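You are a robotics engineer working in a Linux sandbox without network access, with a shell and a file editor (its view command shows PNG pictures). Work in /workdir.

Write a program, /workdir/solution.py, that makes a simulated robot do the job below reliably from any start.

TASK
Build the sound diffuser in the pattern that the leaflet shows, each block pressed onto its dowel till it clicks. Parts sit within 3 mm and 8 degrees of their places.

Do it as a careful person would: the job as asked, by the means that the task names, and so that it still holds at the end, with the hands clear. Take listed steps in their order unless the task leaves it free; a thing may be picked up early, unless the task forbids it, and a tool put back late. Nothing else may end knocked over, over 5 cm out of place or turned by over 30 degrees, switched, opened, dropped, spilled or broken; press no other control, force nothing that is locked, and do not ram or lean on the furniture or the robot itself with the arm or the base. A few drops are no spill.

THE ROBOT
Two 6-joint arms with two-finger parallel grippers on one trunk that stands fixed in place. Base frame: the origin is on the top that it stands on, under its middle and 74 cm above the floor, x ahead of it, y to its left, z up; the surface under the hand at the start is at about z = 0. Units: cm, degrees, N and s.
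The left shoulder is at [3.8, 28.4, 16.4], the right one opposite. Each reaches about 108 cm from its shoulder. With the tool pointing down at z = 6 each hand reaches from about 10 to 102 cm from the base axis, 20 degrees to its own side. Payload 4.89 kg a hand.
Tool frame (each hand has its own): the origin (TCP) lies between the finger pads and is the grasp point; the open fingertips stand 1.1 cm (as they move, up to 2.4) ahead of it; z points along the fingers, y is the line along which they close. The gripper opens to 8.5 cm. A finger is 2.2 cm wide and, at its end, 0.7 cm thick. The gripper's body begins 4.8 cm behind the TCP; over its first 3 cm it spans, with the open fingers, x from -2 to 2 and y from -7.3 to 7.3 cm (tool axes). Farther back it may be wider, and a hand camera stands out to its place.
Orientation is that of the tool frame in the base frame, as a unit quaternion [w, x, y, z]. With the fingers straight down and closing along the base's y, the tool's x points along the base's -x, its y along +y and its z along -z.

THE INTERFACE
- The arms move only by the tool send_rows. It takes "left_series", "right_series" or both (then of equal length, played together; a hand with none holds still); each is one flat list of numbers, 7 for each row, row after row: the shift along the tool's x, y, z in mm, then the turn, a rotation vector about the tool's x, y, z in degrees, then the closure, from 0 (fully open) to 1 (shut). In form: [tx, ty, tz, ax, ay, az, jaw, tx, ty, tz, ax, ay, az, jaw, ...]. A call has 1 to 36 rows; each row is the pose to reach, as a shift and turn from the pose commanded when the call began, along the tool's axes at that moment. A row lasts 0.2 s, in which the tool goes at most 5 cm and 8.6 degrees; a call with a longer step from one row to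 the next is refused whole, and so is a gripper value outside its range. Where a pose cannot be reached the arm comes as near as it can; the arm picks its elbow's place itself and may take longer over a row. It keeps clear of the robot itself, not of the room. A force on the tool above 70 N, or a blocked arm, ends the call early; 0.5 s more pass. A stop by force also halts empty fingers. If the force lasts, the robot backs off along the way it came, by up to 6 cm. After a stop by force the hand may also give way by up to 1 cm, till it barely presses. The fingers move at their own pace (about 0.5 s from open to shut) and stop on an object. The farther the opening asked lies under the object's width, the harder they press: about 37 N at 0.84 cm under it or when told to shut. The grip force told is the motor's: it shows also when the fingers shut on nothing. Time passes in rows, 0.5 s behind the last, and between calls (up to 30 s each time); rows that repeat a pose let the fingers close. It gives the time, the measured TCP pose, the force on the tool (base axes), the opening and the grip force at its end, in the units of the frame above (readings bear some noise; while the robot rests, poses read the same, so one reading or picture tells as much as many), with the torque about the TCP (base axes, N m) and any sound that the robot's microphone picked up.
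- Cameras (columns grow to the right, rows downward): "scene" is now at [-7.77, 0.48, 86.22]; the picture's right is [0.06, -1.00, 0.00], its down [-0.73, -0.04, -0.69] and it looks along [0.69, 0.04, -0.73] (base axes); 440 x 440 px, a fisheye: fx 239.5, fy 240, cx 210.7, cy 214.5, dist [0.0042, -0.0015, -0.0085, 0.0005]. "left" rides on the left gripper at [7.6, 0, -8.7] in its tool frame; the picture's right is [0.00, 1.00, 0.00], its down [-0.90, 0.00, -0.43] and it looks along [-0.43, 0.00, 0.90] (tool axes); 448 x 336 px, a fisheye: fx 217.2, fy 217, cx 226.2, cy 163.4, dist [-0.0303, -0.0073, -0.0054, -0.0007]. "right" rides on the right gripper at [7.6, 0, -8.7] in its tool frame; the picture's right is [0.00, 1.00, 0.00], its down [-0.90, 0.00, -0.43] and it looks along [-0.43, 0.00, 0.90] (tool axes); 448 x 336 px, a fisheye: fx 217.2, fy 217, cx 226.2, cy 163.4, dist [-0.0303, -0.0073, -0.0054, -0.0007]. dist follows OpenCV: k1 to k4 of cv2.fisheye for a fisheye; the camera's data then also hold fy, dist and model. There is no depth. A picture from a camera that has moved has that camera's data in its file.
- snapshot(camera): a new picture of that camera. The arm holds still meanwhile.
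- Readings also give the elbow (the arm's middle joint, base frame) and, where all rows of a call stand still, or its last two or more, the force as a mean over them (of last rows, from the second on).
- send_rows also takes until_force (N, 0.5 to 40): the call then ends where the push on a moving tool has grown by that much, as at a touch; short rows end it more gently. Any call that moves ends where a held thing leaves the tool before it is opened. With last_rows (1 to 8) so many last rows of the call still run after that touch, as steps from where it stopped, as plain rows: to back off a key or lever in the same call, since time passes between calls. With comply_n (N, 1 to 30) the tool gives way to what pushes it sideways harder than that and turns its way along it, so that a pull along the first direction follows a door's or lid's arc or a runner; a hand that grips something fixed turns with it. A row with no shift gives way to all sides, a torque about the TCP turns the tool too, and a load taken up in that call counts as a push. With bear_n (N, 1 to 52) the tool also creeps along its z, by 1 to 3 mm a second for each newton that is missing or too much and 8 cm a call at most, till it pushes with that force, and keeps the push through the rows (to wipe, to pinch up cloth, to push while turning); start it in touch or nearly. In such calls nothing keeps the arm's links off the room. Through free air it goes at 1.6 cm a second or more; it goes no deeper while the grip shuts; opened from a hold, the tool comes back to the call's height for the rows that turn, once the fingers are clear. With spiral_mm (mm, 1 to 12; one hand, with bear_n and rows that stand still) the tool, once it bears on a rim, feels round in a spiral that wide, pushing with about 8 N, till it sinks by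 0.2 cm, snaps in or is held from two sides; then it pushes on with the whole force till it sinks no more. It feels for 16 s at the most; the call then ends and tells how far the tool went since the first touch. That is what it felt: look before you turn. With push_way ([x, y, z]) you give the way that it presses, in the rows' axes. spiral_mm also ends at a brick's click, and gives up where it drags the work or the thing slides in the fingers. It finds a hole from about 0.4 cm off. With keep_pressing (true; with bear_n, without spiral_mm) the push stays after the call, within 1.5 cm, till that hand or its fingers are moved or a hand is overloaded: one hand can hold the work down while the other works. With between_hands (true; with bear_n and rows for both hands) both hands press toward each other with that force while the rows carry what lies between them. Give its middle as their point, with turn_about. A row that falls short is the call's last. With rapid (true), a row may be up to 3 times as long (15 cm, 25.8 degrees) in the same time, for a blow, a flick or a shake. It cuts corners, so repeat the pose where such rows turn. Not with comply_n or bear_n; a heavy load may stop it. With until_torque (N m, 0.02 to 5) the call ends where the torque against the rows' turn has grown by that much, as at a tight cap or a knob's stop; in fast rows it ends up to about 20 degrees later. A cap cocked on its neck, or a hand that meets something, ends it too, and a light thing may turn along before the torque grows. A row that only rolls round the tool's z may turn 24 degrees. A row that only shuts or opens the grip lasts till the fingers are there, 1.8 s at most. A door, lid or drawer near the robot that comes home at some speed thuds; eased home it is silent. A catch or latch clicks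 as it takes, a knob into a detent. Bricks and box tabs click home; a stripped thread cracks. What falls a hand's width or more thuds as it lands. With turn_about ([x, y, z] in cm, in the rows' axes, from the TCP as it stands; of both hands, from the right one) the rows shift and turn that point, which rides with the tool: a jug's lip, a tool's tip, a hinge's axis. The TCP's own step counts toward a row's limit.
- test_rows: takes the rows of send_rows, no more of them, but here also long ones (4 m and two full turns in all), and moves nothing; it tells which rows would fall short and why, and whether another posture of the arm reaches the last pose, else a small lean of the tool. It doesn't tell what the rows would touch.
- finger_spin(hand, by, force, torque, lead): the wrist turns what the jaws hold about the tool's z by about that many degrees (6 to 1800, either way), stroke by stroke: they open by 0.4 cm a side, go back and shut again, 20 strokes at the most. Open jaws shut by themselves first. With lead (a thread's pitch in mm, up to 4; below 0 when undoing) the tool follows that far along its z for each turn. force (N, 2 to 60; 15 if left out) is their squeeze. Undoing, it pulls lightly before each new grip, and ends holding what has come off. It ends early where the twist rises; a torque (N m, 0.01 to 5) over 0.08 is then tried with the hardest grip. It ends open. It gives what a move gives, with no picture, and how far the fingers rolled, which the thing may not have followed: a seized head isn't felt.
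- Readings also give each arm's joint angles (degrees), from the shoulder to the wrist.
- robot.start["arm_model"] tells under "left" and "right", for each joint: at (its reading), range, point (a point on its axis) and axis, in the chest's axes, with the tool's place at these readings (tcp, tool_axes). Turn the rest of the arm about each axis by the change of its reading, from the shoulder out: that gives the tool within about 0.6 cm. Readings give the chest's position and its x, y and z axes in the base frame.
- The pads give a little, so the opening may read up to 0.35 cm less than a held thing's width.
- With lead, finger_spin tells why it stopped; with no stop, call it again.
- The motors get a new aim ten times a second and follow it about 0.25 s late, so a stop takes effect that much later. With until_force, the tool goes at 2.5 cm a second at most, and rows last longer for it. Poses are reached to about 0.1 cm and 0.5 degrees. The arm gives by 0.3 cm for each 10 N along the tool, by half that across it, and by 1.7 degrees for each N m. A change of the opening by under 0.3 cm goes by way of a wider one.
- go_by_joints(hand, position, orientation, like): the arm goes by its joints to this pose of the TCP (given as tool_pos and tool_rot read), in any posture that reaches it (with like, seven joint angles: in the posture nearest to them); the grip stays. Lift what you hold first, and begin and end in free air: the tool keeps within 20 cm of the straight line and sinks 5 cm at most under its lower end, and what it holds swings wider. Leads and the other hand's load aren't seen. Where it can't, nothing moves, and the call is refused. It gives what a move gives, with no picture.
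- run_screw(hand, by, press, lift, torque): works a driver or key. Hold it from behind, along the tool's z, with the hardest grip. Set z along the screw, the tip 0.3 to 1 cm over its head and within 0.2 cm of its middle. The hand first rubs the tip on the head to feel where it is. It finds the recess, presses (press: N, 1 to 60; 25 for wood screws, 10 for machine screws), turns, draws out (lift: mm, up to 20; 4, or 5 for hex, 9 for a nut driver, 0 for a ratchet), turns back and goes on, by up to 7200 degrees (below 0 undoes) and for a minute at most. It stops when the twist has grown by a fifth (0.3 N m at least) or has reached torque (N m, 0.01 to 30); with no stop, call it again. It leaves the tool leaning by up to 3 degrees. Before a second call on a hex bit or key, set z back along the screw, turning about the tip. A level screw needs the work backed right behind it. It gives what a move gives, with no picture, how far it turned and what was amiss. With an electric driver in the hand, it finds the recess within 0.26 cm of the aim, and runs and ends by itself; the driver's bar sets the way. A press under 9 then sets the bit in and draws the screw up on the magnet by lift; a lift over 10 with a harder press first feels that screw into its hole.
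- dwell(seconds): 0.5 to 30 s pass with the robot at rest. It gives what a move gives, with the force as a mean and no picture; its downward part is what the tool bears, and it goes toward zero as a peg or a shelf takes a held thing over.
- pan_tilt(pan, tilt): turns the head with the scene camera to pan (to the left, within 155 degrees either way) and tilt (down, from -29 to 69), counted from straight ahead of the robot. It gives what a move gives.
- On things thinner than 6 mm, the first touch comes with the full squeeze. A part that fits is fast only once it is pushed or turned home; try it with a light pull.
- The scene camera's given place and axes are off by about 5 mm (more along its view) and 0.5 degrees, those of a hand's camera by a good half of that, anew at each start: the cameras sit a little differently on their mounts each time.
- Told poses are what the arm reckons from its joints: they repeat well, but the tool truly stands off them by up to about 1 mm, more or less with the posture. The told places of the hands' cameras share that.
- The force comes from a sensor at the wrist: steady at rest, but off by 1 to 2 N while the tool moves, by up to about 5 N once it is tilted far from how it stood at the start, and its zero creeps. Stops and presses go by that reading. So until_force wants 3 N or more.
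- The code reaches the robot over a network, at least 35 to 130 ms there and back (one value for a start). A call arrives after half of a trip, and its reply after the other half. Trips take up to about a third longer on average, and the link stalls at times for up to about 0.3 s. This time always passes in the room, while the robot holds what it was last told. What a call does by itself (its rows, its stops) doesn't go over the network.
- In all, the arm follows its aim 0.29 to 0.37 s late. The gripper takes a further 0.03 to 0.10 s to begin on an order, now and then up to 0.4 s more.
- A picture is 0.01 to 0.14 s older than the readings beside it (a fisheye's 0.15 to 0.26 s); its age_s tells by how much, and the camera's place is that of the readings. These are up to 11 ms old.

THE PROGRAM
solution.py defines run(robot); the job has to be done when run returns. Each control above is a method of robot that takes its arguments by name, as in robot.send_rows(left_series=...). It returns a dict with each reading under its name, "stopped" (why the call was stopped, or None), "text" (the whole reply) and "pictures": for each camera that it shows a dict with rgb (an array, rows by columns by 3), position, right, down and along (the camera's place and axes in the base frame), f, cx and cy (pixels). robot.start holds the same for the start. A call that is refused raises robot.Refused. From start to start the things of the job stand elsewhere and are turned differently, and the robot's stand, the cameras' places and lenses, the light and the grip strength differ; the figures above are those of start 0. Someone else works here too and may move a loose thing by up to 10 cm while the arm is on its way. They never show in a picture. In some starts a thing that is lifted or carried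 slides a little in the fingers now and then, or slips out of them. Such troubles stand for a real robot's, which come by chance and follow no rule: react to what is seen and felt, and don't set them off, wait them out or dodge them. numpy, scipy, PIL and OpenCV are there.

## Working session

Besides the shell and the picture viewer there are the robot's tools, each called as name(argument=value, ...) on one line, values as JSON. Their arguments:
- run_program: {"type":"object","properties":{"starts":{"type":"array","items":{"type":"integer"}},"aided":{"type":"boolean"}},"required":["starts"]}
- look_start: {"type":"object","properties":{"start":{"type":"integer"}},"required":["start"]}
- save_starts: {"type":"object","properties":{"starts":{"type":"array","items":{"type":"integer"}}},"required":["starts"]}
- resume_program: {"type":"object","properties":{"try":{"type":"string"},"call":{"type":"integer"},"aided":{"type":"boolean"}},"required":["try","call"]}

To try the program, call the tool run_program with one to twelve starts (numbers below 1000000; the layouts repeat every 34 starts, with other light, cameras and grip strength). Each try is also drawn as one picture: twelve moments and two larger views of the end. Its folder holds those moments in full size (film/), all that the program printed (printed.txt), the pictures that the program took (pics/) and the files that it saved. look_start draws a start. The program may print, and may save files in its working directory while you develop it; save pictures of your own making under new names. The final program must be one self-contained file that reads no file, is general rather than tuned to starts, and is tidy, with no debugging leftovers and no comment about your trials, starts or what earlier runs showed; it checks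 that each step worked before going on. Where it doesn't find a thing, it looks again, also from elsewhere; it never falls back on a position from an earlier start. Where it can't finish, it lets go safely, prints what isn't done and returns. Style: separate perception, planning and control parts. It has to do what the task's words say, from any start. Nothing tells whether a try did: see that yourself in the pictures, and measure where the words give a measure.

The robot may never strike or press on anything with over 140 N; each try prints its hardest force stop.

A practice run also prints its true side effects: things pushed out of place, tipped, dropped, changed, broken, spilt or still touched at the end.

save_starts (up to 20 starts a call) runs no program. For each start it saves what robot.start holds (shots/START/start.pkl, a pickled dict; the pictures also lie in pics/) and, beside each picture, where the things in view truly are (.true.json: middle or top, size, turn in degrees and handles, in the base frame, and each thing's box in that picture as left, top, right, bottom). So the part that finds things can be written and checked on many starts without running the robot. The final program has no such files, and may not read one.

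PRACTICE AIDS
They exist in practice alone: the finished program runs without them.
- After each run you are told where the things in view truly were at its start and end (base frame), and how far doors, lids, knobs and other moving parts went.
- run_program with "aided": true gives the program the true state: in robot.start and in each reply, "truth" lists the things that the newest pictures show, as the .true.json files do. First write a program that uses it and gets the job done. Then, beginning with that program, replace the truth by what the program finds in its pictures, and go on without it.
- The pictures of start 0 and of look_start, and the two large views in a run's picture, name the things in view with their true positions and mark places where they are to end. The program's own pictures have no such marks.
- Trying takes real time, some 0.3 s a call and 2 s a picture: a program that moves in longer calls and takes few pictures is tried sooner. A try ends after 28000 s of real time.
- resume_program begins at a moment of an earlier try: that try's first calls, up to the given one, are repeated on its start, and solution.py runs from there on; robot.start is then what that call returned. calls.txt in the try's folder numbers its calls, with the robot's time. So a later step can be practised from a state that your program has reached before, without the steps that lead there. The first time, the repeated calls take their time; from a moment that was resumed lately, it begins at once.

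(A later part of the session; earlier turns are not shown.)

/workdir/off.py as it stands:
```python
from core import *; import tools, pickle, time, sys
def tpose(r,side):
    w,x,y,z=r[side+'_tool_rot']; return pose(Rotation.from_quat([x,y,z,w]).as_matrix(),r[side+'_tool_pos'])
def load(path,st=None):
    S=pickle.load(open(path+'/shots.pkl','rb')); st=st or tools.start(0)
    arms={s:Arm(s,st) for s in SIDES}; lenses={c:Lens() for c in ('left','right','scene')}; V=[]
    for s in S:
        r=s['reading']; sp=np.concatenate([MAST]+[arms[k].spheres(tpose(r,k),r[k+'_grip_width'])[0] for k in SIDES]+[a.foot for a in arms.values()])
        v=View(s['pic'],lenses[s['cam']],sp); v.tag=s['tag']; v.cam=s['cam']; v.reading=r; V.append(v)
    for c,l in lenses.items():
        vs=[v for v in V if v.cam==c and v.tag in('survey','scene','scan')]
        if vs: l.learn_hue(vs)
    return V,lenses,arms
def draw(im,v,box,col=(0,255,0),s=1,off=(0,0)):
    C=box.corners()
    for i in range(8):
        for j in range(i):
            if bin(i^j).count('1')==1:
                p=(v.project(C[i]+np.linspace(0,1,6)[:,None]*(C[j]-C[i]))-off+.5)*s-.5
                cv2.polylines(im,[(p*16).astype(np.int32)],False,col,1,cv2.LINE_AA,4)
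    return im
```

run_program(starts=[96,97,98,99,100,101,102,103,104,105,106,107])

```text
start 96: the program ran to its end; ended at 681 s after 342 calls; force stops 0; side effects: none; picture: runs/030_start96/film.png
truly, at the start (base frame, cm): diffuser frame middle [17.1, -0.2, 1.6], turned 0.0 degrees; diffuser block middle [43.5, 16.2, 2.1], turned -42.0 degrees; diffuser block middle [48.0, -5.7, 1.5], turned -88.0 degrees; diffuser block middle [39.8, 0.3, 1.5], turned -170.0 degrees; diffuser block middle [38.2, -9.3, 2.8], turned -102.0 degrees; diffuser block middle [59.2, 38.1, 2.3], turned 54.0 degrees; diffuser block middle [53.5, -40.3, 5.1], turned -115.0 degrees; diffuser block middle [19.2, 27.2, 4.4], turned 140.0 degrees; diffuser block middle [40.4, -20.1, 3.9], turned 105.0 degrees; diffuser block middle [25.5, 45.4, 3.9], turned -94.0 degrees; diffuser block middle [22.4, -28.9, 6.4], turned -56.0 degrees; diffuser block middle [46.5, 31.9, 6.4], turned 29.0 degrees; diffuser block middle [38.3, -37.0, 6.4], turned -162.0 degrees; diffuser leaflet middle [66.0, -6.9, 13.3], turned -87.0 degrees; block board middle [37.7, -28.5, 0.6], turned -87.0 degrees; block board middle [38.5, 32.5, 0.6], turned -90.0 degrees
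truly, at the end (base frame, cm): diffuser frame middle [17.1, -0.3, 1.6], turned 0.0 degrees; diffuser block middle [14.8, -1.8, 3.5], turned -90.0 degrees; diffuser block middle [19.5, 2.8, 3.5], turned -90.0 degrees; diffuser block middle [10.1, -6.5, 3.5], turned 0.0 degrees; diffuser block middle [19.5, -6.6, 4.8], turned -90.0 degrees; diffuser block middle [19.5, -1.9, 6.0], turned 0.0 degrees; diffuser block middle [14.8, -6.5, 6.0], turned -90.0 degrees; diffuser block middle [24.2, 2.8, 6.0], turned 180.0 degrees; diffuser block middle [24.2, -1.9, 4.8], turned 90.0 degrees; diffuser block middle [10.1, 2.9, 4.8], turned -90.0 degrees; diffuser block middle [24.2, -6.6, 7.3], turned 0.0 degrees; diffuser block middle [10.1, -1.8, 7.3], turned 180.0 degrees; diffuser block middle [14.8, 2.9, 7.3], turned 0.0 degrees
truly, parts that move: film viewer take-up reel turns from 0 (shut) to 360 (open) degrees: 0 at the start, 0 to 0 on the way, 0 at the end

start 97: the program ran to its end; ended at 962 s after 473 calls; force stops 0; side effects: none; picture: runs/030_start97/film.png
truly, at the start (base frame, cm): diffuser frame middle [27.0, -3.0, 1.6], turned -90.0 degrees; diffuser block middle [16.8, 17.7, 2.6], turned -105.0 degrees; diffuser block middle [9.0, 2.4, 1.5], turned -158.0 degrees; diffuser block middle [26.6, 11.3, 2.1], turned 84.0 degrees; diffuser block middle [8.7, -21.4, 2.8], turned -35.0 degrees; diffuser block middle [18.0, 27.2, 5.1], turned 10.0 degrees; diffuser block middle [18.1, -37.0, 5.1], turned 180.0 degrees; diffuser block middle [33.7, 40.1, 5.1], turned -100.0 degrees; diffuser block middle [29.5, -36.7, 3.9], turned -45.0 degrees; diffuser block middle [21.0, 42.8, 3.6], turned 131.0 degrees; diffuser block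 middle [38.9, -13.8, 2.3], turned -18.0 degrees; diffuser block middle [42.0, 21.8, 6.4], turned -91.0 degrees; diffuser block middle [29.8, -45.1, 6.4], turned -132.0 degrees; diffuser leaflet middle [56.7, 8.8, 13.3], turned -89.0 degrees; block board middle [28.5, 27.5, 0.6], turned -90.0 degrees
truly, at the end (base frame, cm): diffuser frame middle [26.8, -3.0, 1.6], turned -90.0 degrees; diffuser block middle [29.9, -5.4, 3.5], turned 180.0 degrees; diffuser block middle [20.5, 4.1, 3.5], turned 179.0 degrees; diffuser block middle [25.2, -0.6, 3.5], turned 89.0 degrees; diffuser block middle [20.5, -5.3, 4.8], turned 0.0 degrees; diffuser block middle [29.8, -10.1, 6.0], turned 0.0 degrees; diffuser block middle [20.5, -0.6, 6.0], turned -91.0 degrees; diffuser block middle [25.2, -5.3, 6.0], turned 179.0 degrees; diffuser block middle [25.1, -10.0, 4.8], turned 0.0 degrees; diffuser block middle [29.9, 4.0, 4.8], turned 179.0 degrees; diffuser block middle [29.9, -0.7, 7.3], turned 0.0 degrees; diffuser block middle [20.4, -10.0, 7.3], turned 179.0 degrees; diffuser block middle [25.2, 4.1, 7.3], turned -1.0 degrees
truly, parts that move: film viewer take-up reel turns from 0 (shut) to 360 (open) degrees: 0 at the start, 0 to 0 on the way, 0 at the end

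start 98: the program ran to its end; ended at 1144 s after 549 calls; force stops 0; side effects: none; picture: runs/030_start98/film.png
truly, at the start (base frame, cm): diffuser frame middle [29.5, 5.8, 1.6], turned 89.0 degrees; diffuser block middle [19.7, 25.2, 1.5], turned -164.0 degrees; diffuser block middle [29.0, -26.9, 2.6], turned 164.0 degrees; diffuser block middle [39.2, 24.0, 2.6], turned 120.0 degrees; diffuser block middle [50.9, -7.7, 3.5], turned -38.0 degrees; diffuser block middle [46.0, 15.5, 4.0], turned -22.0 degrees; diffuser block middle [39.9, -27.6, 5.1], turned 43.0 degrees; diffuser block middle [36.3, 33.9, 5.1], turned -69.0 degrees; diffuser block middle [30.4, -39.9, 3.3], turned 103.0 degrees; diffuser block middle [26.7, 37.2, 3.9], turned -177.0 degrees; diffuser block middle [15.2, -16.5, 2.3], turned 97.0 degrees; diffuser block middle [46.0, 60.0, 2.3], turned 152.0 degrees; diffuser block middle [62.8, -22.4, 2.3], turned 26.0 degrees; diffuser leaflet middle [67.4, 15.2, 13.3], turned -92.0 degrees; block board middle [38.5, -23.5, 0.6], turned -90.0 degrees; block board middle [38.5, 37.5, 0.6], turned -90.0 degrees
truly, at the end (base frame, cm): diffuser frame middle [29.4, 5.9, 1.6], turned 89.0 degrees; diffuser block middle [30.9, 3.5, 3.5], turned 179.0 degrees; diffuser block middle [26.3, 8.3, 3.5], turned 179.0 degrees; diffuser block middle [35.6, -1.2, 3.5], turned 89.0 degrees; diffuser block middle [26.2, -1.1, 4.8], turned -1.0 degrees; diffuser block middle [26.4, 13.0, 6.0], turned -91.0 degrees; diffuser block middle [31.0, 8.2, 6.0], turned 89.0 degrees; diffuser block middle [35.6, 3.5, 6.0], turned 179.0 degrees; diffuser block middle [31.1, 12.9, 4.8], turned -1.0 degrees; diffuser block middle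 [35.7, 8.2, 4.8], turned 179.0 degrees; diffuser block middle [26.2, 3.6, 7.3], turned 179.0 degrees; diffuser block middle [35.8, 12.9, 7.3], turned 179.0 degrees; diffuser block middle [30.9, -1.2, 7.3], turned 89.0 degrees
truly, parts that move: film viewer take-up reel turns from 0 (shut) to 360 (open) degrees: 0 at the start, 0 to 0 on the way, 0 at the end

start 99: the program ran to its end; ended at 616 s after 308 calls; force stops 0; side effects: none; picture: runs/030_start99/film.png
truly, at the start (base frame, cm): diffuser frame middle [39.3, 6.1, 1.6], turned 1.0 degrees; diffuser block middle [21.0, 14.4, 1.5], turned -68.0 degrees; diffuser block middle [32.5, -21.9, 2.6], turned -124.0 degrees; diffuser block middle [55.1, 39.4, 2.3], turned -91.0 degrees; diffuser block middle [36.5, -12.8, 3.9], turned 80.0 degrees; diffuser block middle [50.9, 20.4, 4.0], turned 99.0 degrees; diffuser block middle [20.0, 4.4, 4.0], turned -159.0 degrees; diffuser block middle [41.9, 29.1, 5.1], turned 91.0 degrees; diffuser block middle [57.0, -20.2, 3.2], turned 80.0 degrees; diffuser block middle [35.9, 21.3, 3.4], turned -125.0 degrees; diffuser block middle [37.7, -31.8, 6.4], turned -30.0 degrees; diffuser block middle [34.1, 41.6, 6.4], turned 170.0 degrees; diffuser block middle [27.1, -34.6, 6.4], turned 55.0 degrees; diffuser leaflet middle [66.8, 9.3, 13.3], turned -93.0 degrees; block board middle [38.5, 37.5, 0.6], turned -90.0 degrees; block board middle [38.5, -23.5, 0.6], turned -90.0 degrees
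truly, at the end (base frame, cm): diffuser frame middle [39.2, 6.0, 1.6], turned 1.0 degrees; diffuser block middle [36.9, 4.4, 3.5], turned -89.0 degrees; diffuser block middle [32.2, -0.4, 3.5], turned 1.0 degrees; diffuser block middle [41.5, 9.2, 3.5], turned -89.0 degrees; diffuser block middle [32.1, 9.0, 4.8], turned -179.0 degrees; diffuser block middle [36.9, -0.3, 6.0], turned 91.0 degrees; diffuser block middle [41.6, 4.5, 6.0], turned -89.0 degrees; diffuser block middle [46.2, 9.2, 6.0], turned -179.0 degrees; diffuser block middle [41.6, -0.2, 4.8], turned 91.0 degrees; diffuser block middle [46.3, 4.5, 4.8], turned -89.0 degrees; diffuser block middle [36.8, 9.1, 7.3], turned 1.0 degrees; diffuser block middle [46.3, -0.2, 7.3], turned -179.0 degrees; diffuser block middle [32.2, 4.3, 7.3], turned -179.0 degrees
truly, parts that move: film viewer take-up reel turns from 0 (shut) to 360 (open) degrees: 0 at the start, 0 to 0 on the way, 0 at the end

start 100: the program ran to its end; ended at 601 s after 296 calls; force stops 0; side effects: none; picture: runs/030_start100/film.png
truly, at the start (base frame, cm): diffuser frame middle [22.7, -9.1, 1.6], turned 6.0 degrees; diffuser block middle [56.1, 25.1, 2.1], turned -55.0 degrees; diffuser block middle [33.4, -52.0, 2.6], turned -103.0 degrees; diffuser block middle [33.6, 13.5, 2.6], turned 77.0 degrees; diffuser block middle [39.0, -18.7, 2.8], turned 57.0 degrees; diffuser block middle [41.8, 16.4, 5.1], turned -45.0 degrees; diffuser block middle [45.6, -50.6, 5.1], turned -16.0 degrees; diffuser block middle [47.6, 25.5, 5.1], turned -159.0 degrees; diffuser block middle [52.9, -46.7, 3.9], turned -112.0 degrees; diffuser block middle [21.0, 10.2, 3.4], turned -127.0 degrees; diffuser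 block middle [40.7, -33.6, 6.4], turned 104.0 degrees; diffuser block middle [41.2, -6.7, 5.3], turned -128.0 degrees; diffuser block middle [26.0, -40.8, 6.4], turned -135.0 degrees; block board middle [38.5, -38.5, 0.6], turned -90.0 degrees; diffuser leaflet middle [67.5, -11.4, 13.3], turned -92.0 degrees; film viewer cord middle [21.4, -80.2, 13.4]
truly, at the end (base frame, cm): diffuser frame middle [22.5, -9.2, 1.6], turned 6.0 degrees; diffuser block middle [20.3, -11.0, 3.5], turned -175.0 degrees; diffuser block middle [24.5, -5.9, 3.5], turned 95.0 degrees; diffuser block middle [16.1, -16.2, 3.5], turned 5.0 degrees; diffuser block middle [25.4, -15.2, 4.8], turned 6.0 degrees; diffuser block middle [20.8, -15.7, 6.0], turned -174.0 degrees; diffuser block middle [25.0, -10.6, 6.0], turned 6.0 degrees; diffuser block middle [29.2, -5.4, 6.0], turned -84.0 degrees; diffuser block middle [15.2, -6.8, 4.8], turned 95.0 degrees; diffuser block middle [29.7, -10.1, 4.8], turned 96.0 degrees; diffuser block middle [30.1, -14.8, 7.3], turned -174.0 degrees; diffuser block middle [15.6, -11.5, 7.3], turned 5.0 degrees; diffuser block middle [19.8, -6.3, 7.3], turned -84.0 degrees
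truly, parts that move: film viewer take-up reel turns from 0 (shut) to 360 (open) degrees: 0 at the start, 0 to 0 on the way, 0 at the end

start 101: the program ran to its end; ended at 762 s after 366 calls; force stops 0; side effects: none; picture: runs/030_start101/film.png
truly, at the start (base frame, cm): diffuser frame middle [22.1, -4.5, 1.6], turned -105.0 degrees; diffuser block middle [21.7, 30.7, 2.6], turned 30.0 degrees; diffuser block middle [50.4, -35.0, 1.5], turned 86.0 degrees; diffuser block middle [24.1, 42.5, 2.4], turned -43.0 degrees; diffuser block middle [22.5, -34.6, 3.9], turned 1.0 degrees; diffuser block middle [42.2, 6.9, 4.0], turned -65.0 degrees; diffuser block middle [30.4, -53.4, 2.3], turned -29.0 degrees; diffuser block middle [54.5, 26.2, 2.3], turned -36.0 degrees; diffuser block middle [13.3, -28.0, 2.8], turned 128.0 degrees; diffuser block middle [47.8, 37.7, 3.9], turned -138.0 degrees; diffuser block middle [44.6, -14.0, 5.3], turned 6.0 degrees; diffuser block middle [35.9, 19.6, 6.4], turned 113.0 degrees; diffuser block middle [50.8, -43.4, 5.3], turned 105.0 degrees; diffuser leaflet middle [62.8, -8.6, 13.3], turned -92.0 degrees; block board middle [32.3, -33.4, 0.6], turned -89.0 degrees; block board middle [33.5, 27.5, 0.6], turned -90.0 degrees
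truly, at the end (base frame, cm): diffuser frame middle [22.0, -4.4, 1.6], turned -104.0 degrees; diffuser block middle [21.1, -1.7, 3.5], turned -15.0 degrees; diffuser block middle [24.5, -7.5, 3.5], turned 76.0 degrees; diffuser block middle [17.7, 4.0, 3.5], turned 165.0 degrees; diffuser block middle [15.4, -5.1, 4.8], turned 75.0 degrees; diffuser block middle [16.6, -0.6, 6.0], turned -15.0 degrees; diffuser block middle [19.9, -6.3, 6.0], turned -15.0 degrees; diffuser block middle [23.3, -12.0, 6.0], turned 166.0 degrees; diffuser block middle [18.8, -10.8, 4.8], turned 166.0 degrees; diffuser block middle [26.8, 1.6, 4.8], turned -104.0 degrees; diffuser block middle [14.2, -9.7, 7.3], turned -104.0 degrees; diffuser block middle [22.3, 2.8, 7.3], turned 166.0 degrees; diffuser block middle [25.7, -2.9, 7.3], turned 166.0 degrees
truly, parts that move: film viewer take-up reel turns from 0 (shut) to 360 (open) degrees: 0 at the start, 0 to 0 on the way, 0 at the end

start 102: the program ran to its end; ended at 754 s after 365 calls; force stops 0; side effects: none; picture: runs/030_start102/film.png
truly, at the start (base frame, cm): diffuser frame middle [22.1, 1.7, 1.6], turned 27.0 degrees; diffuser block middle [37.5, 46.4, 2.6], turned -179.0 degrees; diffuser block middle [15.8, -17.1, 2.0], turned -178.0 degrees; diffuser block middle [23.8, 31.3, 2.6], turned -21.0 degrees; diffuser block middle [52.0, -34.1, 3.3], turned -149.0 degrees; diffuser block middle [27.6, 42.1, 5.1], turned 37.0 degrees; diffuser block middle [27.8, -34.9, 5.1], turned -77.0 degrees; diffuser block middle [54.6, 32.9, 2.3], turned -35.0 degrees; diffuser block middle [40.5, -42.1, 3.9], turned 12.0 degrees; diffuser block middle [44.9, 13.0, 2.8], turned -154.0 degrees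; diffuser block middle [22.5, -16.2, 6.4], turned 105.0 degrees; diffuser block middle [36.3, 29.9, 6.4], turned -14.0 degrees; diffuser block middle [57.0, -25.5, 2.3], turned -85.0 degrees; diffuser leaflet middle [62.4, 4.4, 13.3], turned -87.0 degrees; block board middle [33.5, -28.5, 0.6], turned -90.0 degrees; block board middle [33.5, 32.5, 0.6], turned -90.0 degrees
truly, at the end (base frame, cm): diffuser frame middle [22.1, 1.7, 1.6], turned 26.0 degrees; diffuser block middle [20.7, -0.7, 3.5], turned 26.0 degrees; diffuser block middle [18.6, -7.0, 3.5], turned 115.0 degrees; diffuser block middle [22.8, 5.6, 3.5], turned 26.0 degrees; diffuser block middle [29.1, 3.4, 4.8], turned -154.0 degrees; diffuser block middle [27.0, 7.6, 6.0], turned -64.0 degrees; diffuser block middle [22.8, -5.0, 6.0], turned 27.0 degrees; diffuser block middle [24.9, 1.3, 6.0], turned 116.0 degrees; diffuser block middle [14.4, 1.4, 4.8], turned -154.0 degrees; diffuser block middle [27.0, -2.9, 4.8], turned -153.0 degrees; diffuser block middle [18.6, 3.5, 7.3], turned 116.0 degrees; diffuser block middle [16.5, -2.8, 7.3], turned -154.0 degrees; diffuser block middle [31.2, -0.8, 7.3], turned -64.0 degrees
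truly, parts that move: film viewer take-up reel turns from 0 (shut) to 360 (open) degrees: 0 at the start, 0 to 0 on the way, 0 at the end

start 103: the program ran to its end; ended at 165 s after 117 calls; force stops 0; side effects: none; picture: runs/030_start103/film.png
truly, at the start (base frame, cm): diffuser frame middle [23.7, -7.4, 1.6], turned 41.0 degrees; diffuser block middle [32.6, 26.9, 2.6], turned 60.0 degrees; diffuser block middle [37.8, -35.2, 2.6], turned 1.0 degrees; diffuser block middle [26.9, 38.3, 2.1], turned -3.0 degrees; diffuser block middle [40.1, 27.2, 5.1], turned 56.0 degrees; diffuser block middle [26.6, 19.7, 5.1], turned -175.0 degrees; diffuser block middle [29.5, -27.0, 3.9], turned 31.0 degrees; diffuser block middle [45.4, 2.5, 2.3], turned 3.0 degrees; diffuser block middle [42.6, -27.2, 6.4], turned 131.0 degrees; diffuser block middle [19.5, 14.0, 6.4], turned -95.0 degrees; diffuser block middle [44.6, -39.7, 6.4], turned 125.0 degrees; diffuser leaflet middle [62.5, -10.6, 13.3], turned -91.0 degrees; block board middle [33.5, 22.5, 0.6], turned -90.0 degrees; block board middle [32.9, -38.8, 0.6], turned -92.0 degrees
truly, at the end (base frame, cm): diffuser frame middle [23.7, -7.4, 1.6], turned 41.0 degrees; diffuser block middle [32.6, 26.9, 2.6], turned 60.0 degrees; diffuser block middle [37.8, -35.2, 2.6], turned 1.0 degrees; diffuser block middle [26.9, 38.3, 2.1], turned -3.0 degrees; diffuser block middle [17.1, -47.3, 3.9], turned 153.0 degrees; diffuser block middle [40.1, 27.2, 5.1], turned 56.0 degrees; diffuser block middle [12.1, -30.4, 2.3], turned 59.0 degrees; diffuser block middle [26.6, 19.7, 5.1], turned -175.0 degrees; diffuser block middle [29.5, -27.0, 3.9], turned 31.0 degrees; diffuser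 block middle [45.4, 2.5, 2.3], turned 3.0 degrees; diffuser block middle [42.6, -27.2, 6.4], turned 131.0 degrees; diffuser block middle [19.5, 14.0, 6.4], turned -95.0 degrees; diffuser block middle [44.6, -39.7, 6.4], turned 125.0 degrees
truly, parts that move: film viewer take-up reel turns from 0 (shut) to 360 (open) degrees: 0 at the start, 0 to 0 on the way, 0 at the end

start 104: the program ran to its end; ended at 782 s after 397 calls; force stops 0; side effects: none; picture: runs/030_start104/film.png
truly, at the start (base frame, cm): diffuser frame middle [34.1, -6.8, 1.6], turned 0.0 degrees; diffuser block middle [47.6, 26.1, 2.6], turned -78.0 degrees; diffuser block middle [53.3, -44.5, 1.5], turned 17.0 degrees; diffuser block middle [41.9, 10.9, 2.6], turned -50.0 degrees; diffuser block middle [14.7, -56.4, 2.3], turned 48.0 degrees; diffuser block middle [32.0, 23.6, 5.1], turned 178.0 degrees; diffuser block middle [27.4, -26.1, 5.1], turned 5.0 degrees; diffuser block middle [28.1, 3.5, 3.5], turned 179.0 degrees; diffuser block middle [31.3, -49.5, 3.9], turned -90.0 degrees; diffuser block middle [16.8, 6.4, 3.3], turned -14.0 degrees; diffuser block middle [20.2, -37.1, 6.4], turned -175.0 degrees; diffuser block middle [42.5, 36.0, 6.4], turned -6.0 degrees; diffuser block middle [44.8, -51.9, 6.4], turned -121.0 degrees; diffuser leaflet middle [61.4, -9.9, 13.3], turned -88.0 degrees; block board middle [33.5, -38.5, 0.6], turned -90.0 degrees; block board middle [33.5, 22.5, 0.6], turned -90.0 degrees
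truly, at the end (base frame, cm): diffuser frame middle [33.9, -6.8, 1.6], turned 0.0 degrees; diffuser block middle [36.3, -3.7, 3.5], turned -90.0 degrees; diffuser block middle [26.8, -13.0, 3.5], turned 90.0 degrees; diffuser block middle [31.5, -8.4, 3.5], turned -90.0 degrees; diffuser block middle [36.2, -13.1, 4.8], turned 180.0 degrees; diffuser block middle [41.0, -3.7, 6.0], turned -90.0 degrees; diffuser block middle [31.5, -13.1, 6.0], turned 0.0 degrees; diffuser block middle [36.2, -8.4, 6.0], turned 179.0 degrees; diffuser block middle [40.9, -8.4, 4.8], turned 0.0 degrees; diffuser block middle [26.9, -3.6, 4.8], turned 90.0 degrees; diffuser block middle [26.8, -8.3, 7.3], turned 0.0 degrees; diffuser block middle [31.6, -3.7, 7.3], turned 0.0 degrees; diffuser block middle [40.9, -13.1, 7.3], turned -90.0 degrees
truly, parts that move: film viewer take-up reel turns from 0 (shut) to 360 (open) degrees: 0 at the start, 0 to 0 on the way, 0 at the end; gear table second top drawer slides from 0 (shut) to 400 (open) mm: 0 at the start, 0 to 0 on the way, 0 at the end

start 105: the program ran to its end; ended at 746 s after 384 calls; force stops 0; side effects: none; picture: runs/030_start105/film.png
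truly, at the start (base frame, cm): diffuser frame middle [33.3, -2.5, 1.6], turned -109.0 degrees; diffuser block middle [56.5, 35.8, 1.5], turned -2.0 degrees; diffuser block middle [23.2, -20.7, 2.6], turned -16.0 degrees; diffuser block middle [44.1, 17.2, 2.6], turned -35.0 degrees; diffuser block middle [56.7, -36.5, 3.3], turned -159.0 degrees; diffuser block middle [39.7, 30.7, 5.1], turned -111.0 degrees; diffuser block middle [29.8, -54.0, 2.3], turned 170.0 degrees; diffuser block middle [46.6, 40.8, 5.1], turned -162.0 degrees; diffuser block middle [28.2, -33.3, 3.9], turned 12.0 degrees; diffuser block middle [29.8, 44.1, 3.3], turned -109.0 degrees; diffuser block middle [40.2, -19.9, 6.4], turned 161.0 degrees; diffuser block middle [19.4, 35.7, 5.3], turned 103.0 degrees; diffuser block middle [50.8, -55.3, 2.3], turned -68.0 degrees; diffuser leaflet middle [67.6, -3.2, 13.3], turned -90.0 degrees; block board middle [38.5, 27.5, 0.6], turned -90.0 degrees; block board middle [38.5, -33.5, 0.6], turned -90.0 degrees
truly, at the end (base frame, cm): diffuser frame middle [33.2, -2.4, 1.6], turned -109.0 degrees; diffuser block middle [32.5, 0.3, 3.5], turned -19.0 degrees; diffuser block middle [35.3, -5.7, 3.5], turned 71.0 degrees; diffuser block middle [29.6, 6.3, 3.5], turned -109.0 degrees; diffuser block middle [38.4, 3.2, 4.8], turned -109.0 degrees; diffuser block middle [33.8, -10.1, 6.0], turned -109.0 degrees; diffuser block middle [30.9, -4.1, 6.0], turned 161.0 degrees; diffuser block middle [28.0, 1.9, 6.0], turned 161.0 degrees; diffuser block middle [29.4, -8.6, 4.8], turned 71.0 degrees; diffuser block middle [26.5, -2.6, 4.8], turned 161.0 degrees; diffuser block middle [36.9, -1.2, 7.3], turned 161.0 degrees; diffuser block middle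 [34.0, 4.7, 7.3], turned 71.0 degrees; diffuser block middle [24.9, -7.0, 7.3], turned 71.0 degrees
truly, parts that move: film viewer take-up reel turns from 0 (shut) to 360 (open) degrees: 0 at the start, 0 to 0 on the way, 0 at the end

start 106: the program ran to its end; ended at 1057 s after 527 calls; force stops 0; side effects: none; picture: runs/030_start106/film.png
truly, at the start (base frame, cm): diffuser frame middle [30.3, -8.2, 1.6], turned -169.0 degrees; diffuser block middle [35.2, 14.2, 2.6], turned 143.0 degrees; diffuser block middle [23.3, -34.6, 2.6], turned 145.0 degrees; diffuser block middle [51.9, 24.9, 2.6], turned 94.0 degrees; diffuser block middle [24.1, -45.6, 3.9], turned -32.0 degrees; diffuser block middle [16.1, 18.6, 2.3], turned 19.0 degrees; diffuser block middle [40.7, -56.7, 5.1], turned 175.0 degrees; diffuser block middle [45.4, 25.6, 5.1], turned -76.0 degrees; diffuser block middle [56.8, -41.8, 3.2], turned 99.0 degrees; diffuser block middle [48.3, 16.1, 3.9], turned 123.0 degrees; diffuser block middle [39.7, -38.8, 6.4], turned -14.0 degrees; diffuser block middle [37.3, 43.5, 2.3], turned 36.0 degrees; diffuser block middle [45.1, -65.6, 2.3], turned -119.0 degrees; film viewer plug middle [19.7, -78.5, 21.5], turned 90.0 degrees; film viewer take-up reel middle [31.2, -87.9, 26.0], turned to 0.0 degrees (shut 0.0, open 360.0); film viewer cord middle [21.4, -85.2, 13.4]
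truly, at the end (base frame, cm): diffuser frame middle [30.2, -8.1, 1.6], turned -169.0 degrees; diffuser block middle [36.0, -0.7, 3.5], turned 101.0 degrees; diffuser block middle [32.2, -6.1, 3.5], turned -169.0 degrees; diffuser block middle [28.5, -11.6, 3.5], turned 11.0 degrees; diffuser block middle [26.7, -2.4, 4.8], turned 101.0 degrees; diffuser block middle [27.6, -7.0, 6.0], turned -170.0 degrees; diffuser block middle [23.9, -12.5, 6.0], turned -79.0 degrees; diffuser block middle [31.3, -1.5, 6.0], turned -79.0 degrees; diffuser block middle [37.7, -9.9, 4.8], turned 101.0 degrees; diffuser block middle [23.0, -7.9, 4.8], turned 11.0 degrees; diffuser block middle [36.8, -5.3, 7.3], turned -79.0 degrees; diffuser block middle [33.1, -10.8, 7.3], turned -79.0 degrees; diffuser block middle [22.1, -3.3, 7.3], turned -79.0 degrees
truly, parts that move: film viewer take-up reel turns from 0 (shut) to 360 (open) degrees: 0 at the start, 0 to 0 on the way, 0 at the end; gear table second top drawer slides from 0 (shut) to 400 (open) mm: 0 at the start, 0 to 0 on the way, 0 at the end

start 107: the program ran to its end; ended at 911 s after 447 calls; force stops 0; side effects: none; picture: runs/030_start107/film.png
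truly, at the start (base frame, cm): diffuser frame middle [38.1, -4.4, 1.6], turned -86.0 degrees; diffuser block middle [20.9, 18.5, 2.3], turned 125.0 degrees; diffuser block middle [38.5, -40.1, 2.6], turned 163.0 degrees; diffuser block middle [37.5, 11.7, 2.2], turned -160.0 degrees; diffuser block middle [18.7, -28.0, 2.8], turned -111.0 degrees; diffuser block middle [26.6, 32.4, 5.1], turned -47.0 degrees; diffuser block middle [56.4, -40.8, 4.0], turned -1.0 degrees; diffuser block middle [40.5, 28.3, 5.1], turned -43.0 degrees; diffuser block middle [29.0, -20.9, 3.9], turned -30.0 degrees; diffuser block middle [38.2, 36.9, 3.9], turned 147.0 degrees; diffuser block middle [22.6, -6.8, 5.3], turned -39.0 degrees; diffuser block middle [49.7, 17.9, 6.4], turned 174.0 degrees; diffuser block middle [32.6, -30.2, 6.4], turned -157.0 degrees; diffuser leaflet middle [65.8, -8.3, 13.3], turned -92.0 degrees; block board middle [38.5, -33.5, 0.6], turned -90.0 degrees; block board middle [37.8, 27.1, 0.6], turned -90.0 degrees
truly, at the end (base frame, cm): diffuser frame middle [37.8, -4.4, 1.6], turned -86.0 degrees; diffuser block middle [31.1, 2.2, 3.5], turned 94.0 degrees; diffuser block middle [36.1, -2.2, 3.5], turned -86.0 degrees; diffuser block middle [41.1, -6.5, 3.5], turned -176.0 degrees; diffuser block middle [31.7, -7.1, 4.8], turned -176.0 degrees; diffuser block middle [36.4, -6.8, 6.0], turned -87.0 degrees; diffuser block middle [41.4, -11.2, 6.0], turned -86.0 degrees; diffuser block middle [31.4, -2.5, 6.0], turned 4.0 degrees; diffuser block middle [40.5, 2.8, 4.8], turned 3.0 degrees; diffuser block middle [36.7, -11.5, 4.8], turned 94.0 degrees; diffuser block middle [35.8, 2.5, 7.3], turned 3.0 degrees; diffuser block middle [32.0,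 -11.8, 7.3], turned 93.0 degrees; diffuser block middle [40.8, -1.9, 7.3], turned -176.0 degrees
truly, parts that move: film viewer take-up reel turns from 0 (shut) to 360 (open) degrees: 0 at the start, 0 to 0 on the way, 0 at the end
```

```bash
cd /workdir; ./sm 030 170 14
```

```text
== 030_start100
[213 p37] SHORT l [46.57 39. 57.02] [46.26, 38.75, 57.43] [-14.7, -5.1, 0.0, 59.4, 54.4, 90.1, 0.2] t: 212.9
[600 p67] END placed 12 calls 231 real 551 cpu 26
== 030_start101
[762 p80] END placed 12 calls 288 real 665 cpu 32
== 030_start102
[754 p80] END placed 12 calls 287 real 659 cpu 33
== 030_start103
[160 p56] Stopping: the frame or the leaflet isn't to be seen
[165 p56] Not done: the dowels at (row, column) [(0, 0), (0, 1), (0, 2), (0, 3), (1, 0), (1, 1), (1, 2), (1, 3), (2, 0), (2, 1), (2, 2), (2, 3)] have no block.
[165 p56] END placed 0 calls 63 real 189 cpu 12
== 030_start104
[782 p88] END placed 12 calls 311 real 705 cpu 39
== 030_start105
[203 p37] LOSE cream[44.1 17.17 2.6] t0 s0.86
[203 p37] the cream block wasn't grasped
[746 p87] END placed 12 calls 299 real 669 cpu 34
== 030_start106
[184 p34] The cream block has slipped out of the left hand.
[613 p70] The black block has slipped out of the right hand.
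[719 p82] LOSE black[45.26 -65.56 2.25] t90 s1.02
[719 p82] the black block wasn't grasped
[796 p91] The black block has slipped out of the left hand.
[978 p109] The black block has slipped out of the right hand.
[1056 p117] END placed 12 calls 412 real 923 cpu 55
== 030_start107
[414 p53] The blue block has slipped out of the left hand.
[455 p57] The blue block has slipped out of the right hand.
[695 p78] The black block has slipped out of the left hand.
[911 p99] END placed 12 calls 350 real 783 cpu 43
== 030_start96
[532 p64] The black block has slipped out of the right hand.
[681 p76] END placed 12 calls 268 real 641 cpu 34
== 030_start97
[414 p54] The blue block has slipped out of the right hand.
[530 p64] The blue block has slipped out of the left hand.
[689 p79] The black block has slipped out of the left hand.
[829 p92] The black block has slipped out of the right hand.
[962 p107] END placed 12 calls 368 real 848 cpu 45
== 030_start98
[297 p44] The orange block has slipped out of the left hand.
[305 p44] SHORT l [46.59 39.03 57.01] [47.15, 38.7, 57.01] [-14.3, -4.0, 0.0, 59.0, 54.8, 90.1, 0.4] t: 305.4
[393 p53] The orange block has slipped out of the left hand.
[432 p58] LOSE blue[39.93 -27.72 5.1] t0 s0.94
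[522 p67] SHORT r [46.58 -38.97 57.03] [46.29, -38.68, 57.39] [-14.5, -5.1, 0.0, 59.5, 54.6, 90.2, 0.7] t: 521.5
[627 p76] The blue block has slipped out of the right hand.
[837 p97] The black block has slipped out of the left hand.
[991 p111] The black block has slipped out of the right hand.
[1144 p127] END placed 12 calls 424 real 946 cpu 49
== 030_start99
[163 p33] SHORT l [46.57 38.98 57.04] [47.04, 38.8, 57.02] [-14.3, -4.1, 0.0, 59.0, 54.7, 90.4, 0.6] t: 162.9
[435 p55] LOSE blue[20.05 4.35 4.] t0 s0.85
[435 p55] the blue block wasn't grasped
[616 p70] END placed 12 calls 240 real 567 cpu 31
```

```bash
cd /workdir; ./lg 030_start103 | cut -c1-220 | head -20; python3 dv.py 030_start103 n 0 7 9 14 15 22; cat parts/p4a_views.py
```

```text
[18 p8] shoulders ['blue[11.43 -31.04 1.93] t90 s0.81', 'blue[26.17 19.7 4.] t0 s0.56', 'black[18.67 14.02 5.25] t0 s0.81', 'black[33.63 -70.31 4.65] t82 s0.31'] [((-170.0), (170.0)), ((-170.0), (170.0))]
[160 p56] PRINT Stopping: the frame or the leaflet isn't to be seen
[165 p56] PRINT Not done: the dowels at (row, column) [(0, 0), (0, 1), (0, 2), (0, 3), (1, 0), (1, 1), (1, 2), (1, 3), (2, 0), (2, 1), (2, 2), (2, 3)] have no block.
[165 p56] END placed 0 calls 63 real 189 cpu 12
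# ======================================================================================
# Perception: pictures, colours and edges
# ======================================================================================
def soft(x, width):
    """A soft test for x > 0."""
    return 0.5 + 0.5 * np.tanh(x / (2 * width))


def tones(rgb):
    """Log ratios green / red and blue / green, and log brightness; shade changes only the last."""
    log = np.log(rgb + 4)
    return log[..., 1] - log[..., 0], log[..., 2] - log[..., 1], np.log(rgb.mean(-1) + 4)


LOOKS = {  # how much a pixel looks like each material, from its tones relative to those of the desk
    "cream": lambda u, v, l: soft(u - 0.35 * v + 0.08 * l - 0.025, 0.012) * soft(0.19 - np.abs(v + 0.04), 0.025) * soft(l + 0.6, 0.1),
    "orange": lambda u, v, l: soft(-u - 0.35 * v - 0.36, 0.04) * soft(-v - 0.05, 0.04) * soft(-u - 0.17, 0.03),
    "blue": lambda u, v, l: soft(u - 0.23, 0.04) * soft(v - 0.33, 0.05) * soft(0.3 - l, 0.1),
    "black": lambda u, v, l: soft(v + 0.5 * u - 0.25 * l - 0.33, 0.035) * soft(0.62 - u - v, 0.05) * soft(-0.25 - l, 0.1),
    "desk": lambda u, v, l: soft(0.05 - np.abs(u - 0.3 * v), 0.01) * soft(0.14 - np.abs(v), 0.03) * soft(l + 1, 0.1),
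    "board": lambda u, v, l: soft(0.3 * v - u - 0.045, 0.012) * soft(u + 0.2, 0.02) * soft(0.14 - np.abs(v), 0.03),
    "paper": lambda u, v, l: soft(v - 0.14, 0.025) * soft(0.45 - v, 0.03) * soft(l + 0.55, 0.12),
    "brass": lambda u, v, l: soft(u - v - 0.25, 0.05) * soft(u + 0.22, 0.04),
}
UNLIKE_ROBOT = ("cream", "orange")


class Lens:
    """What is learnt about one camera: how it sits on its mount, and the desk's hue in its pictures."""

    def __init__(self):
        self.error = np.zeros(6)  # shift (cm) and turn (radians), in the camera's axes
        self.hue = (-0.19, -0.34)

    def learn_hue(self, views):
        if not views:
            return
        spots = grid(np.arange(8, 70, 1.5), np.arange(-50, 50, 1.5), [0])
        u, v, _ = tones(np.concatenate([view.sample(view.smooth, spots)[view.sees(spots)] for view in views]))
        wood = (u > -0.42) & (u < -0.03) & (v > -0.55) & (v < -0.15)
        desk = wood & (np.abs(u - np.percentile(u[wood], 68)) < 0.03)
        self.hue = (float(np.median(u[desk])), float(np.median(v[desk])))


FAR = 255


class View:
    """One fisheye picture, with the places where the robot itself is in the way."""

    def __init__(self, picture, lens, robot_spheres):
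        self.lens = lens
        self.rgb = np.asarray(picture["rgb"], np.float32)
        self.smooth = cv2.GaussianBlur(self.rgb, (0, 0), 0.8)
        self._position = np.array(picture["position"], float)
        self._axes = np.array([picture["right"], picture["down"], picture["along"]], float)
        self._focal = np.array([picture["f"], picture.get("fy", picture["f"])])
        self._middle = np.array([picture["cx"], picture["cy"]])
        self._dist = np.array(picture["dist"], float)
        self._mounted, self._looks = (None,), {}
        self._reach = self._clear_reach(robot_spheres)

    def _mount(self):
        error = self.lens.error
        if self._mounted[0] is not error:
            axes = Rotation.from_rotvec(error[3:]).as_matrix().T @ self._axes
            self._mounted = error, self._position + error[:3] @ self._axes, axes
        return self._mounted

    @property
    def eye(self):
        return self._mount()[1]

    @property
    def axes(self):
        return self._mount()[2]

    def project(self, points):
        q = (points - self.eye) @ self.axes.T
        radius = np.hypot(q[..., 0], q[..., 1]) + 1e-9
        angle = np.arctan2(radius, q[..., 2])
        a, k = np.minimum(angle, 1.4) ** 2, self._dist
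        bent = angle * (1 + a * (k[0] + a * (k[1] + a * (k[2] + a * k[3]))))
        return q[..., :2] * (bent / radius)[..., None] * self._focal + self._middle

    def _clear_reach(self, spheres):
        """For each pixel, how far it sees before the robot is in the way: FAR if it isn't, 0 outside the lens circle."""
        reach, lens = np.full(self.rgb.shape[:2], FAR, np.uint8), np.zeros(self.rgb.shape[:2], np.uint8)
        cv2.circle(lens, tuple(int(c) for c in self._middle), int(0.96 * self._focal[0]), 1, -1)
        lens[[0, 1, -2, -1]], lens[:, [0, 1, -2, -1]] = 0, 0
        offsets = spheres[:, :3] - self.eye
        distance = np.linalg.norm(offsets, axis=1)
        ahead = (distance > 1.3 * spheres[:, 3]) & (offsets @ self.axes[2] > 0.1 * distance)
        sizes = 1.1 * self._focal[0] * np.arcsin(spheres[ahead, 3] / distance[ahead]) + 2
        discs = np.column_stack([(distance - spheres[:, 3])[ahead], self.project(spheres[ahead, :3]), sizes]).astype(int)
        for near, column, row, size in sorted(discs.tolist(), reverse=True):
            cv2.circle(reach, (column, row), size, near, -1)
        return reach * lens

    @staticmethod
    def lookup(image, pixels, how=cv2.INTER_LINEAR):
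        flat = pixels.reshape(-1, 2).astype(np.float32)
        padded = np.concatenate([flat, np.zeros((1024 - len(flat) % 1024, 2), np.float32)]).reshape(-1, 1024, 2)
        values = cv2.remap(image, padded, None, how).reshape((-1,) + image.shape[2:])
        return values[:len(flat)].reshape(pixels.shape[:-1] + image.shape[2:])

    def sample(self, image, points):
        return self.lookup(image, self.project(points))

    def sees(self, points, screens=(), pixels=None, before_robot=False):
        """Whether each point is in sight; one with the robot behind it counts only if that is asked for."""
        reach = self.lookup(self._reach, self.project(points) if pixels is None else pixels, cv2.INTER_NEAREST)
        seen = reach > np.linalg.norm(points - self.eye, axis=-1) if before_robot else reach == FAR
        for box in screens:
            seen &= ~box.hides(self.eye, points, 0.15)
        return seen

    def relative_tones(self):
        u, v, l = tones(self.smooth)
        u, v = u - self.lens.hue[0], v - self.lens.hue[1]
        wood = (self._reach == FAR) & (u > -0.2) & (u < 0.05) & (np.abs(v) < 0.12)
        level = np.percentile((l - 3 * np.minimum(u, 0))[wood], 55) if wood.sum() > 2000 else 4.9
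        return u, v, l - np.float32(level)

    def _brighter_than_around(self, blur, window):
        green = self.rgb[..., 1]
        around = cv2.medianBlur(green.astype(np.uint8), int(window) | 1)
        return np.log(cv2.GaussianBlur(green, (0, 0), blur) + 10) - np.log(around + np.float32(10))

    def looks(self, material):
        """Picture of how much each pixel looks like a material, from 0 to 1."""
        key = material, self.lens.hue
        if key not in self._looks:
            if material == "dowel":
                likeness = np.clip(self._brighter_than_around(1.2, 15) / 0.35, 0, 1)
            else:
                likeness = LOOKS[material](*self.relative_tones())
            if material == "cream":
                glare = soft(self.smooth[..., 0] - 248, 2) * soft(self.smooth[..., 1] - 228, 4)
                window = np.clip(2.8 * WIDTH * self._focal[0] / max(self.eye[2] - 3, 1), 21, 201)
                likeness = np.maximum(likeness, glare) * (0.45 + 0.55 * soft(self._brighter_than_around(1.2, window) - 0.08, 0.02))
            self._looks[key] = likeness.astype(np.float32)
        return self._looks[key]


def agreement(views, material, points, screens=(), doubt=0.5):
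    """How much points look like a material, as a mean over the views that see them; and in how many views."""
    total, count = np.zeros(points.shape[:-1]), np.zeros(points.shape[:-1])
    for view in views:
        pixels = view.project(points)
        rays = unit(points - view.eye)
        weight = view.sees(points, screens, pixels) * np.clip(-2.5 * rays[..., 2] - 0.9, 0.05, 1)
        total += weight * view.lookup(view.looks(material), pixels)
        count += weight
    return total / (count + doubt), count


def best_views(views, point, screens, most):
    """The nearest views that show a point."""
    around = point + 1.5 * CORNERS
    seeing = [view for view in views if view.sees(around, screens).mean() > 0.4]
    return sorted(seeing, key=lambda view: np.linalg.norm(view.eye - point))[:most]


def screens_between(screens, eye, centre, radius):
    """Those of the screens that stand near the line of sight."""
    line = eye + np.linspace(0, 1, 24)[:, None] * (centre - eye)
    return [box for box in screens if box.distance(line).min() < radius]


@dataclass
class Outline:
    """Points on the edges of a rigid thing, each with the normals of the two faces that meet there."""
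    points: np.ndarray
    first: np.ndarray
    second: np.ndarray

    @staticmethod
    def of_box(box, spacing, top_only=False):
        rows = []
        for along in range(2 if top_only else 3):
            a, b = (1 - along, 2) if along < 2 else (0, 1)
            n = max(2, int(round(2 * box.half[along] / spacing)))
            for s, t, share in grid([-1, 1], [1] if top_only else [-1, 1], (np.arange(n) + 0.5) / n):
                first, second = s * np.eye(3)[a], t * np.eye(3)[b]
                rows.append(((first + second + 0.9 * (2 * share - 1) * np.eye(3)[along]) * box.half, first, second))
        points, first, second = (np.array(column) for column in zip(*rows))
        return Outline(apply(box.T, points), first @ box.T[:3, :3].T, second @ box.T[:3, :3].T)

    @staticmethod
    def of_dowel(cell):
        out = compass(12)
        return Outline((*PITCH * cell_offset(cell), DOWEL_EDGE) + DOWEL_RADIUS * out, out, np.tile(Z, (len(out), 1)))

    def sight(self, T, eye):
        """Points, lines of sight, the way across each edge, and the two face normals, for one pose or many."""
        back = np.swapaxes(T[..., :3, :3], -1, -2)
        points, first, second = self.points @ back + T[..., None, :3, 3], self.first @ back, self.second @ back
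        rays = unit(points - eye)
        facing = -(rays * first).sum(-1), -(rays * second).sum(-1)
        across = unit(facing[0][..., None] * second - facing[1][..., None] * first)
        return points, across, (first, second), facing


@functools.lru_cache(maxsize=None)
def block_outline(colour, spacing):
    return Outline.of_box(Box(np.eye(4), np.subtract(block_size(colour), 2 * EDGE_INSET)), spacing)


def counted_faces(colour, normals, facing):
    """Faces that show their colour: the pale blocks differ from the desk only where lit from above."""
    return [(f > 0) & ((n[..., 2] > 0.7) | (colour != "cream")) for n, f in zip(normals, facing)]


def silhouette_score(views, colour, poses, screens):
    """For each pose, by how much more the inside of a block's outline has its colour than the outside."""
    outline = block_outline(colour, 2.3)
    total, count = np.zeros(len(poses)), np.zeros(len(poses))
    for view in views:
        points, across, normals, facing = outline.sight(poses, view.eye)
        first, second = counted_faces(colour, normals, facing)
        which, edge = np.nonzero(first ^ second)
        points, outward = points[which, edge], across[which, edge] * np.where(first[which, edge], 0.55, -0.55)[:, None]
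        near = screens_between(screens, view.eye, poses[0, :3, 3], 7)
        seen = view.sees(points, near, before_robot=colour in UNLIKE_ROBOT)
        looks = view.looks(colour)
        step = view.sample(looks, points - outward) - 0.8 * view.sample(looks, points + outward)
        total += np.bincount(which, seen * step, len(poses))
        count += np.bincount(which, seen, len(poses))
    return total / (count + 3)


def match_edges(view, outline, T, reach, screens, colour):
    """Looks across each visible edge for the step in the picture; gives points, ways across, offsets and trust."""
    points, across, normals, facing = outline.sight(T, view.eye)
    most, least = np.maximum(*facing), np.minimum(*facing)
    rim = least < 0
    usable = (most > 0.12) & (rim | (least > 0.2))
    if colour == "dowel":
        usable &= facing[0] < 0.15
    usable[usable] = view.sees(points[usable], screens, before_robot=colour != "black")
    points, rim = points[usable], rim[usable]
    across = across[usable] * np.where(facing[0] > facing[1], 1, -1)[usable, None]
    pixel = np.linalg.norm(points - view.eye, axis=1) / 217
    if not len(points):
        return points, across, pixel, pixel, pixel
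    n = int(np.ceil(2 * max(reach / pixel.mean(), 1.5))) + 4
    steps = np.arange(-n, n + 1) / 2
    pixels = view.project(points[:, None] + (steps * pixel[:, None])[..., None] * across[:, None])
    rgb = view.lookup(view.smooth, pixels)
    mean = ndimage.uniform_filter1d(rgb, 9, axis=1) + 12
    change = (rgb[:, 3:] - rgb[:, :-3]) / (mean[:, 3:] + mean[:, :-3]) * 2
    light = change.mean(-1)
    plain = np.linalg.norm(rgb[:, 3:] - rgb[:, :-3], axis=-1)
    strength = np.sqrt(light ** 2 + 3 * ((change - light[..., None]) ** 2).sum(-1))
    middles = (steps[3:] + steps[:-3]) / 2
    merit = strength / (strength + 0.12) * np.exp(-0.5 * (middles / (0.4 * n)) ** 2)
    if colour == "dowel":
        merit *= light < 0
    elif colour in ("orange", "blue", "black"):
        looks = view.lookup(view.looks(colour), pixels)
        inner = ndimage.shift(looks, (0, 3), order=0, mode="nearest")[:, :-3]
        outer = ndimage.shift(looks, (0, -3), order=0, mode="nearest")[:, 3:]
        merit *= 0.25 + inner * np.where(rim[:, None], 1 - 0.7 * outer, outer)
    peak = np.zeros_like(plain, bool)
    peak[:, 1:-1] = (plain[:, 1:-1] >= plain[:, :-2]) & (plain[:, 1:-1] > plain[:, 2:])
    best = np.clip((merit * peak).argmax(1), 1, len(middles) - 2)
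    rows = np.arange(len(points))
    before, at, after = (plain[rows, best + k] for k in (-1, 0, 1))
    fine = np.clip(0.5 * (after - before) / np.maximum(2 * at - before - after, 1e-6), -1, 1)
    offset = (middles[best] + fine / 2) * pixel
    found = (merit * peak)[rows, best] > 0
    return points, across, offset, found * soft(strength[rows, best] - 0.045, 0.012) * soft(at - 4, 1), pixel


@dataclass
class Fit:
    T: np.ndarray
    support: float  # share of the visible edge points that lie on an edge in the pictures
    count: int


def fit_pose(views, parts, T, freedom, reaches, screens=()):
    """Moves a model till its edges lie on those in the pictures.

    parts lists (outline, colour); freedom says how far the pose may stray along (cm) and about (degrees) its own
    axes; screens is a list of boxes or gives one for a pose.
    """
    spread = np.concatenate([freedom[:3], np.radians(freedom[3:])])
    start, support, count = T, 0.0, 0
    radius = max(np.linalg.norm(outline.points, axis=1).max() for outline, _ in parts) + 1
    for reach in reaches:
        boxes = screens(T) if callable(screens) else screens
        rows = []
        for view in views:
            near = screens_between(boxes, view.eye, T[:3, 3], radius)
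            for outline, colour in parts:
                points, across, offset, trust, pixel = match_edges(view, outline, T, reach, near, colour)
                levers = np.cross(points - T[:3, 3], across)
                rows.append(np.column_stack([across @ T[:3, :3], levers @ T[:3, :3], offset, trust, pixel]))
        rows = np.concatenate(rows) if rows else np.zeros((0, 1))
        if len(rows) < 6:
            return Fit(T, 0.0, len(rows))
        J, (offset, trust, pixel) = rows[:, :-3], rows[:, -3:].T
        D = inverse(start) @ T
        strayed = np.concatenate([D[:3, 3], np.radians(rotvec(D[:3, :3]))])
        step = np.zeros(6)
        for scale in (0.6, 0.35, 0.2, 0.2):
            misfit = (offset - J @ step) / np.maximum(scale * reach, 0.6 * pixel)
            weight = trust / (1 + misfit ** 2) / (0.04 + 0.8 * pixel) ** 2
            step = np.linalg.solve(J.T @ (weight[:, None] * J) + np.diag(spread ** -2.0),
                                   J.T @ (weight * offset) - strayed / spread ** 2)
        T = T @ pose(Rotation.from_rotvec(step[3:]).as_matrix(), step[:3])
        support, count = float(np.mean(trust * (np.abs(offset - J @ step) < 0.05 + 0.7 * pixel))), len(rows)
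    return Fit(T, support, count)
```

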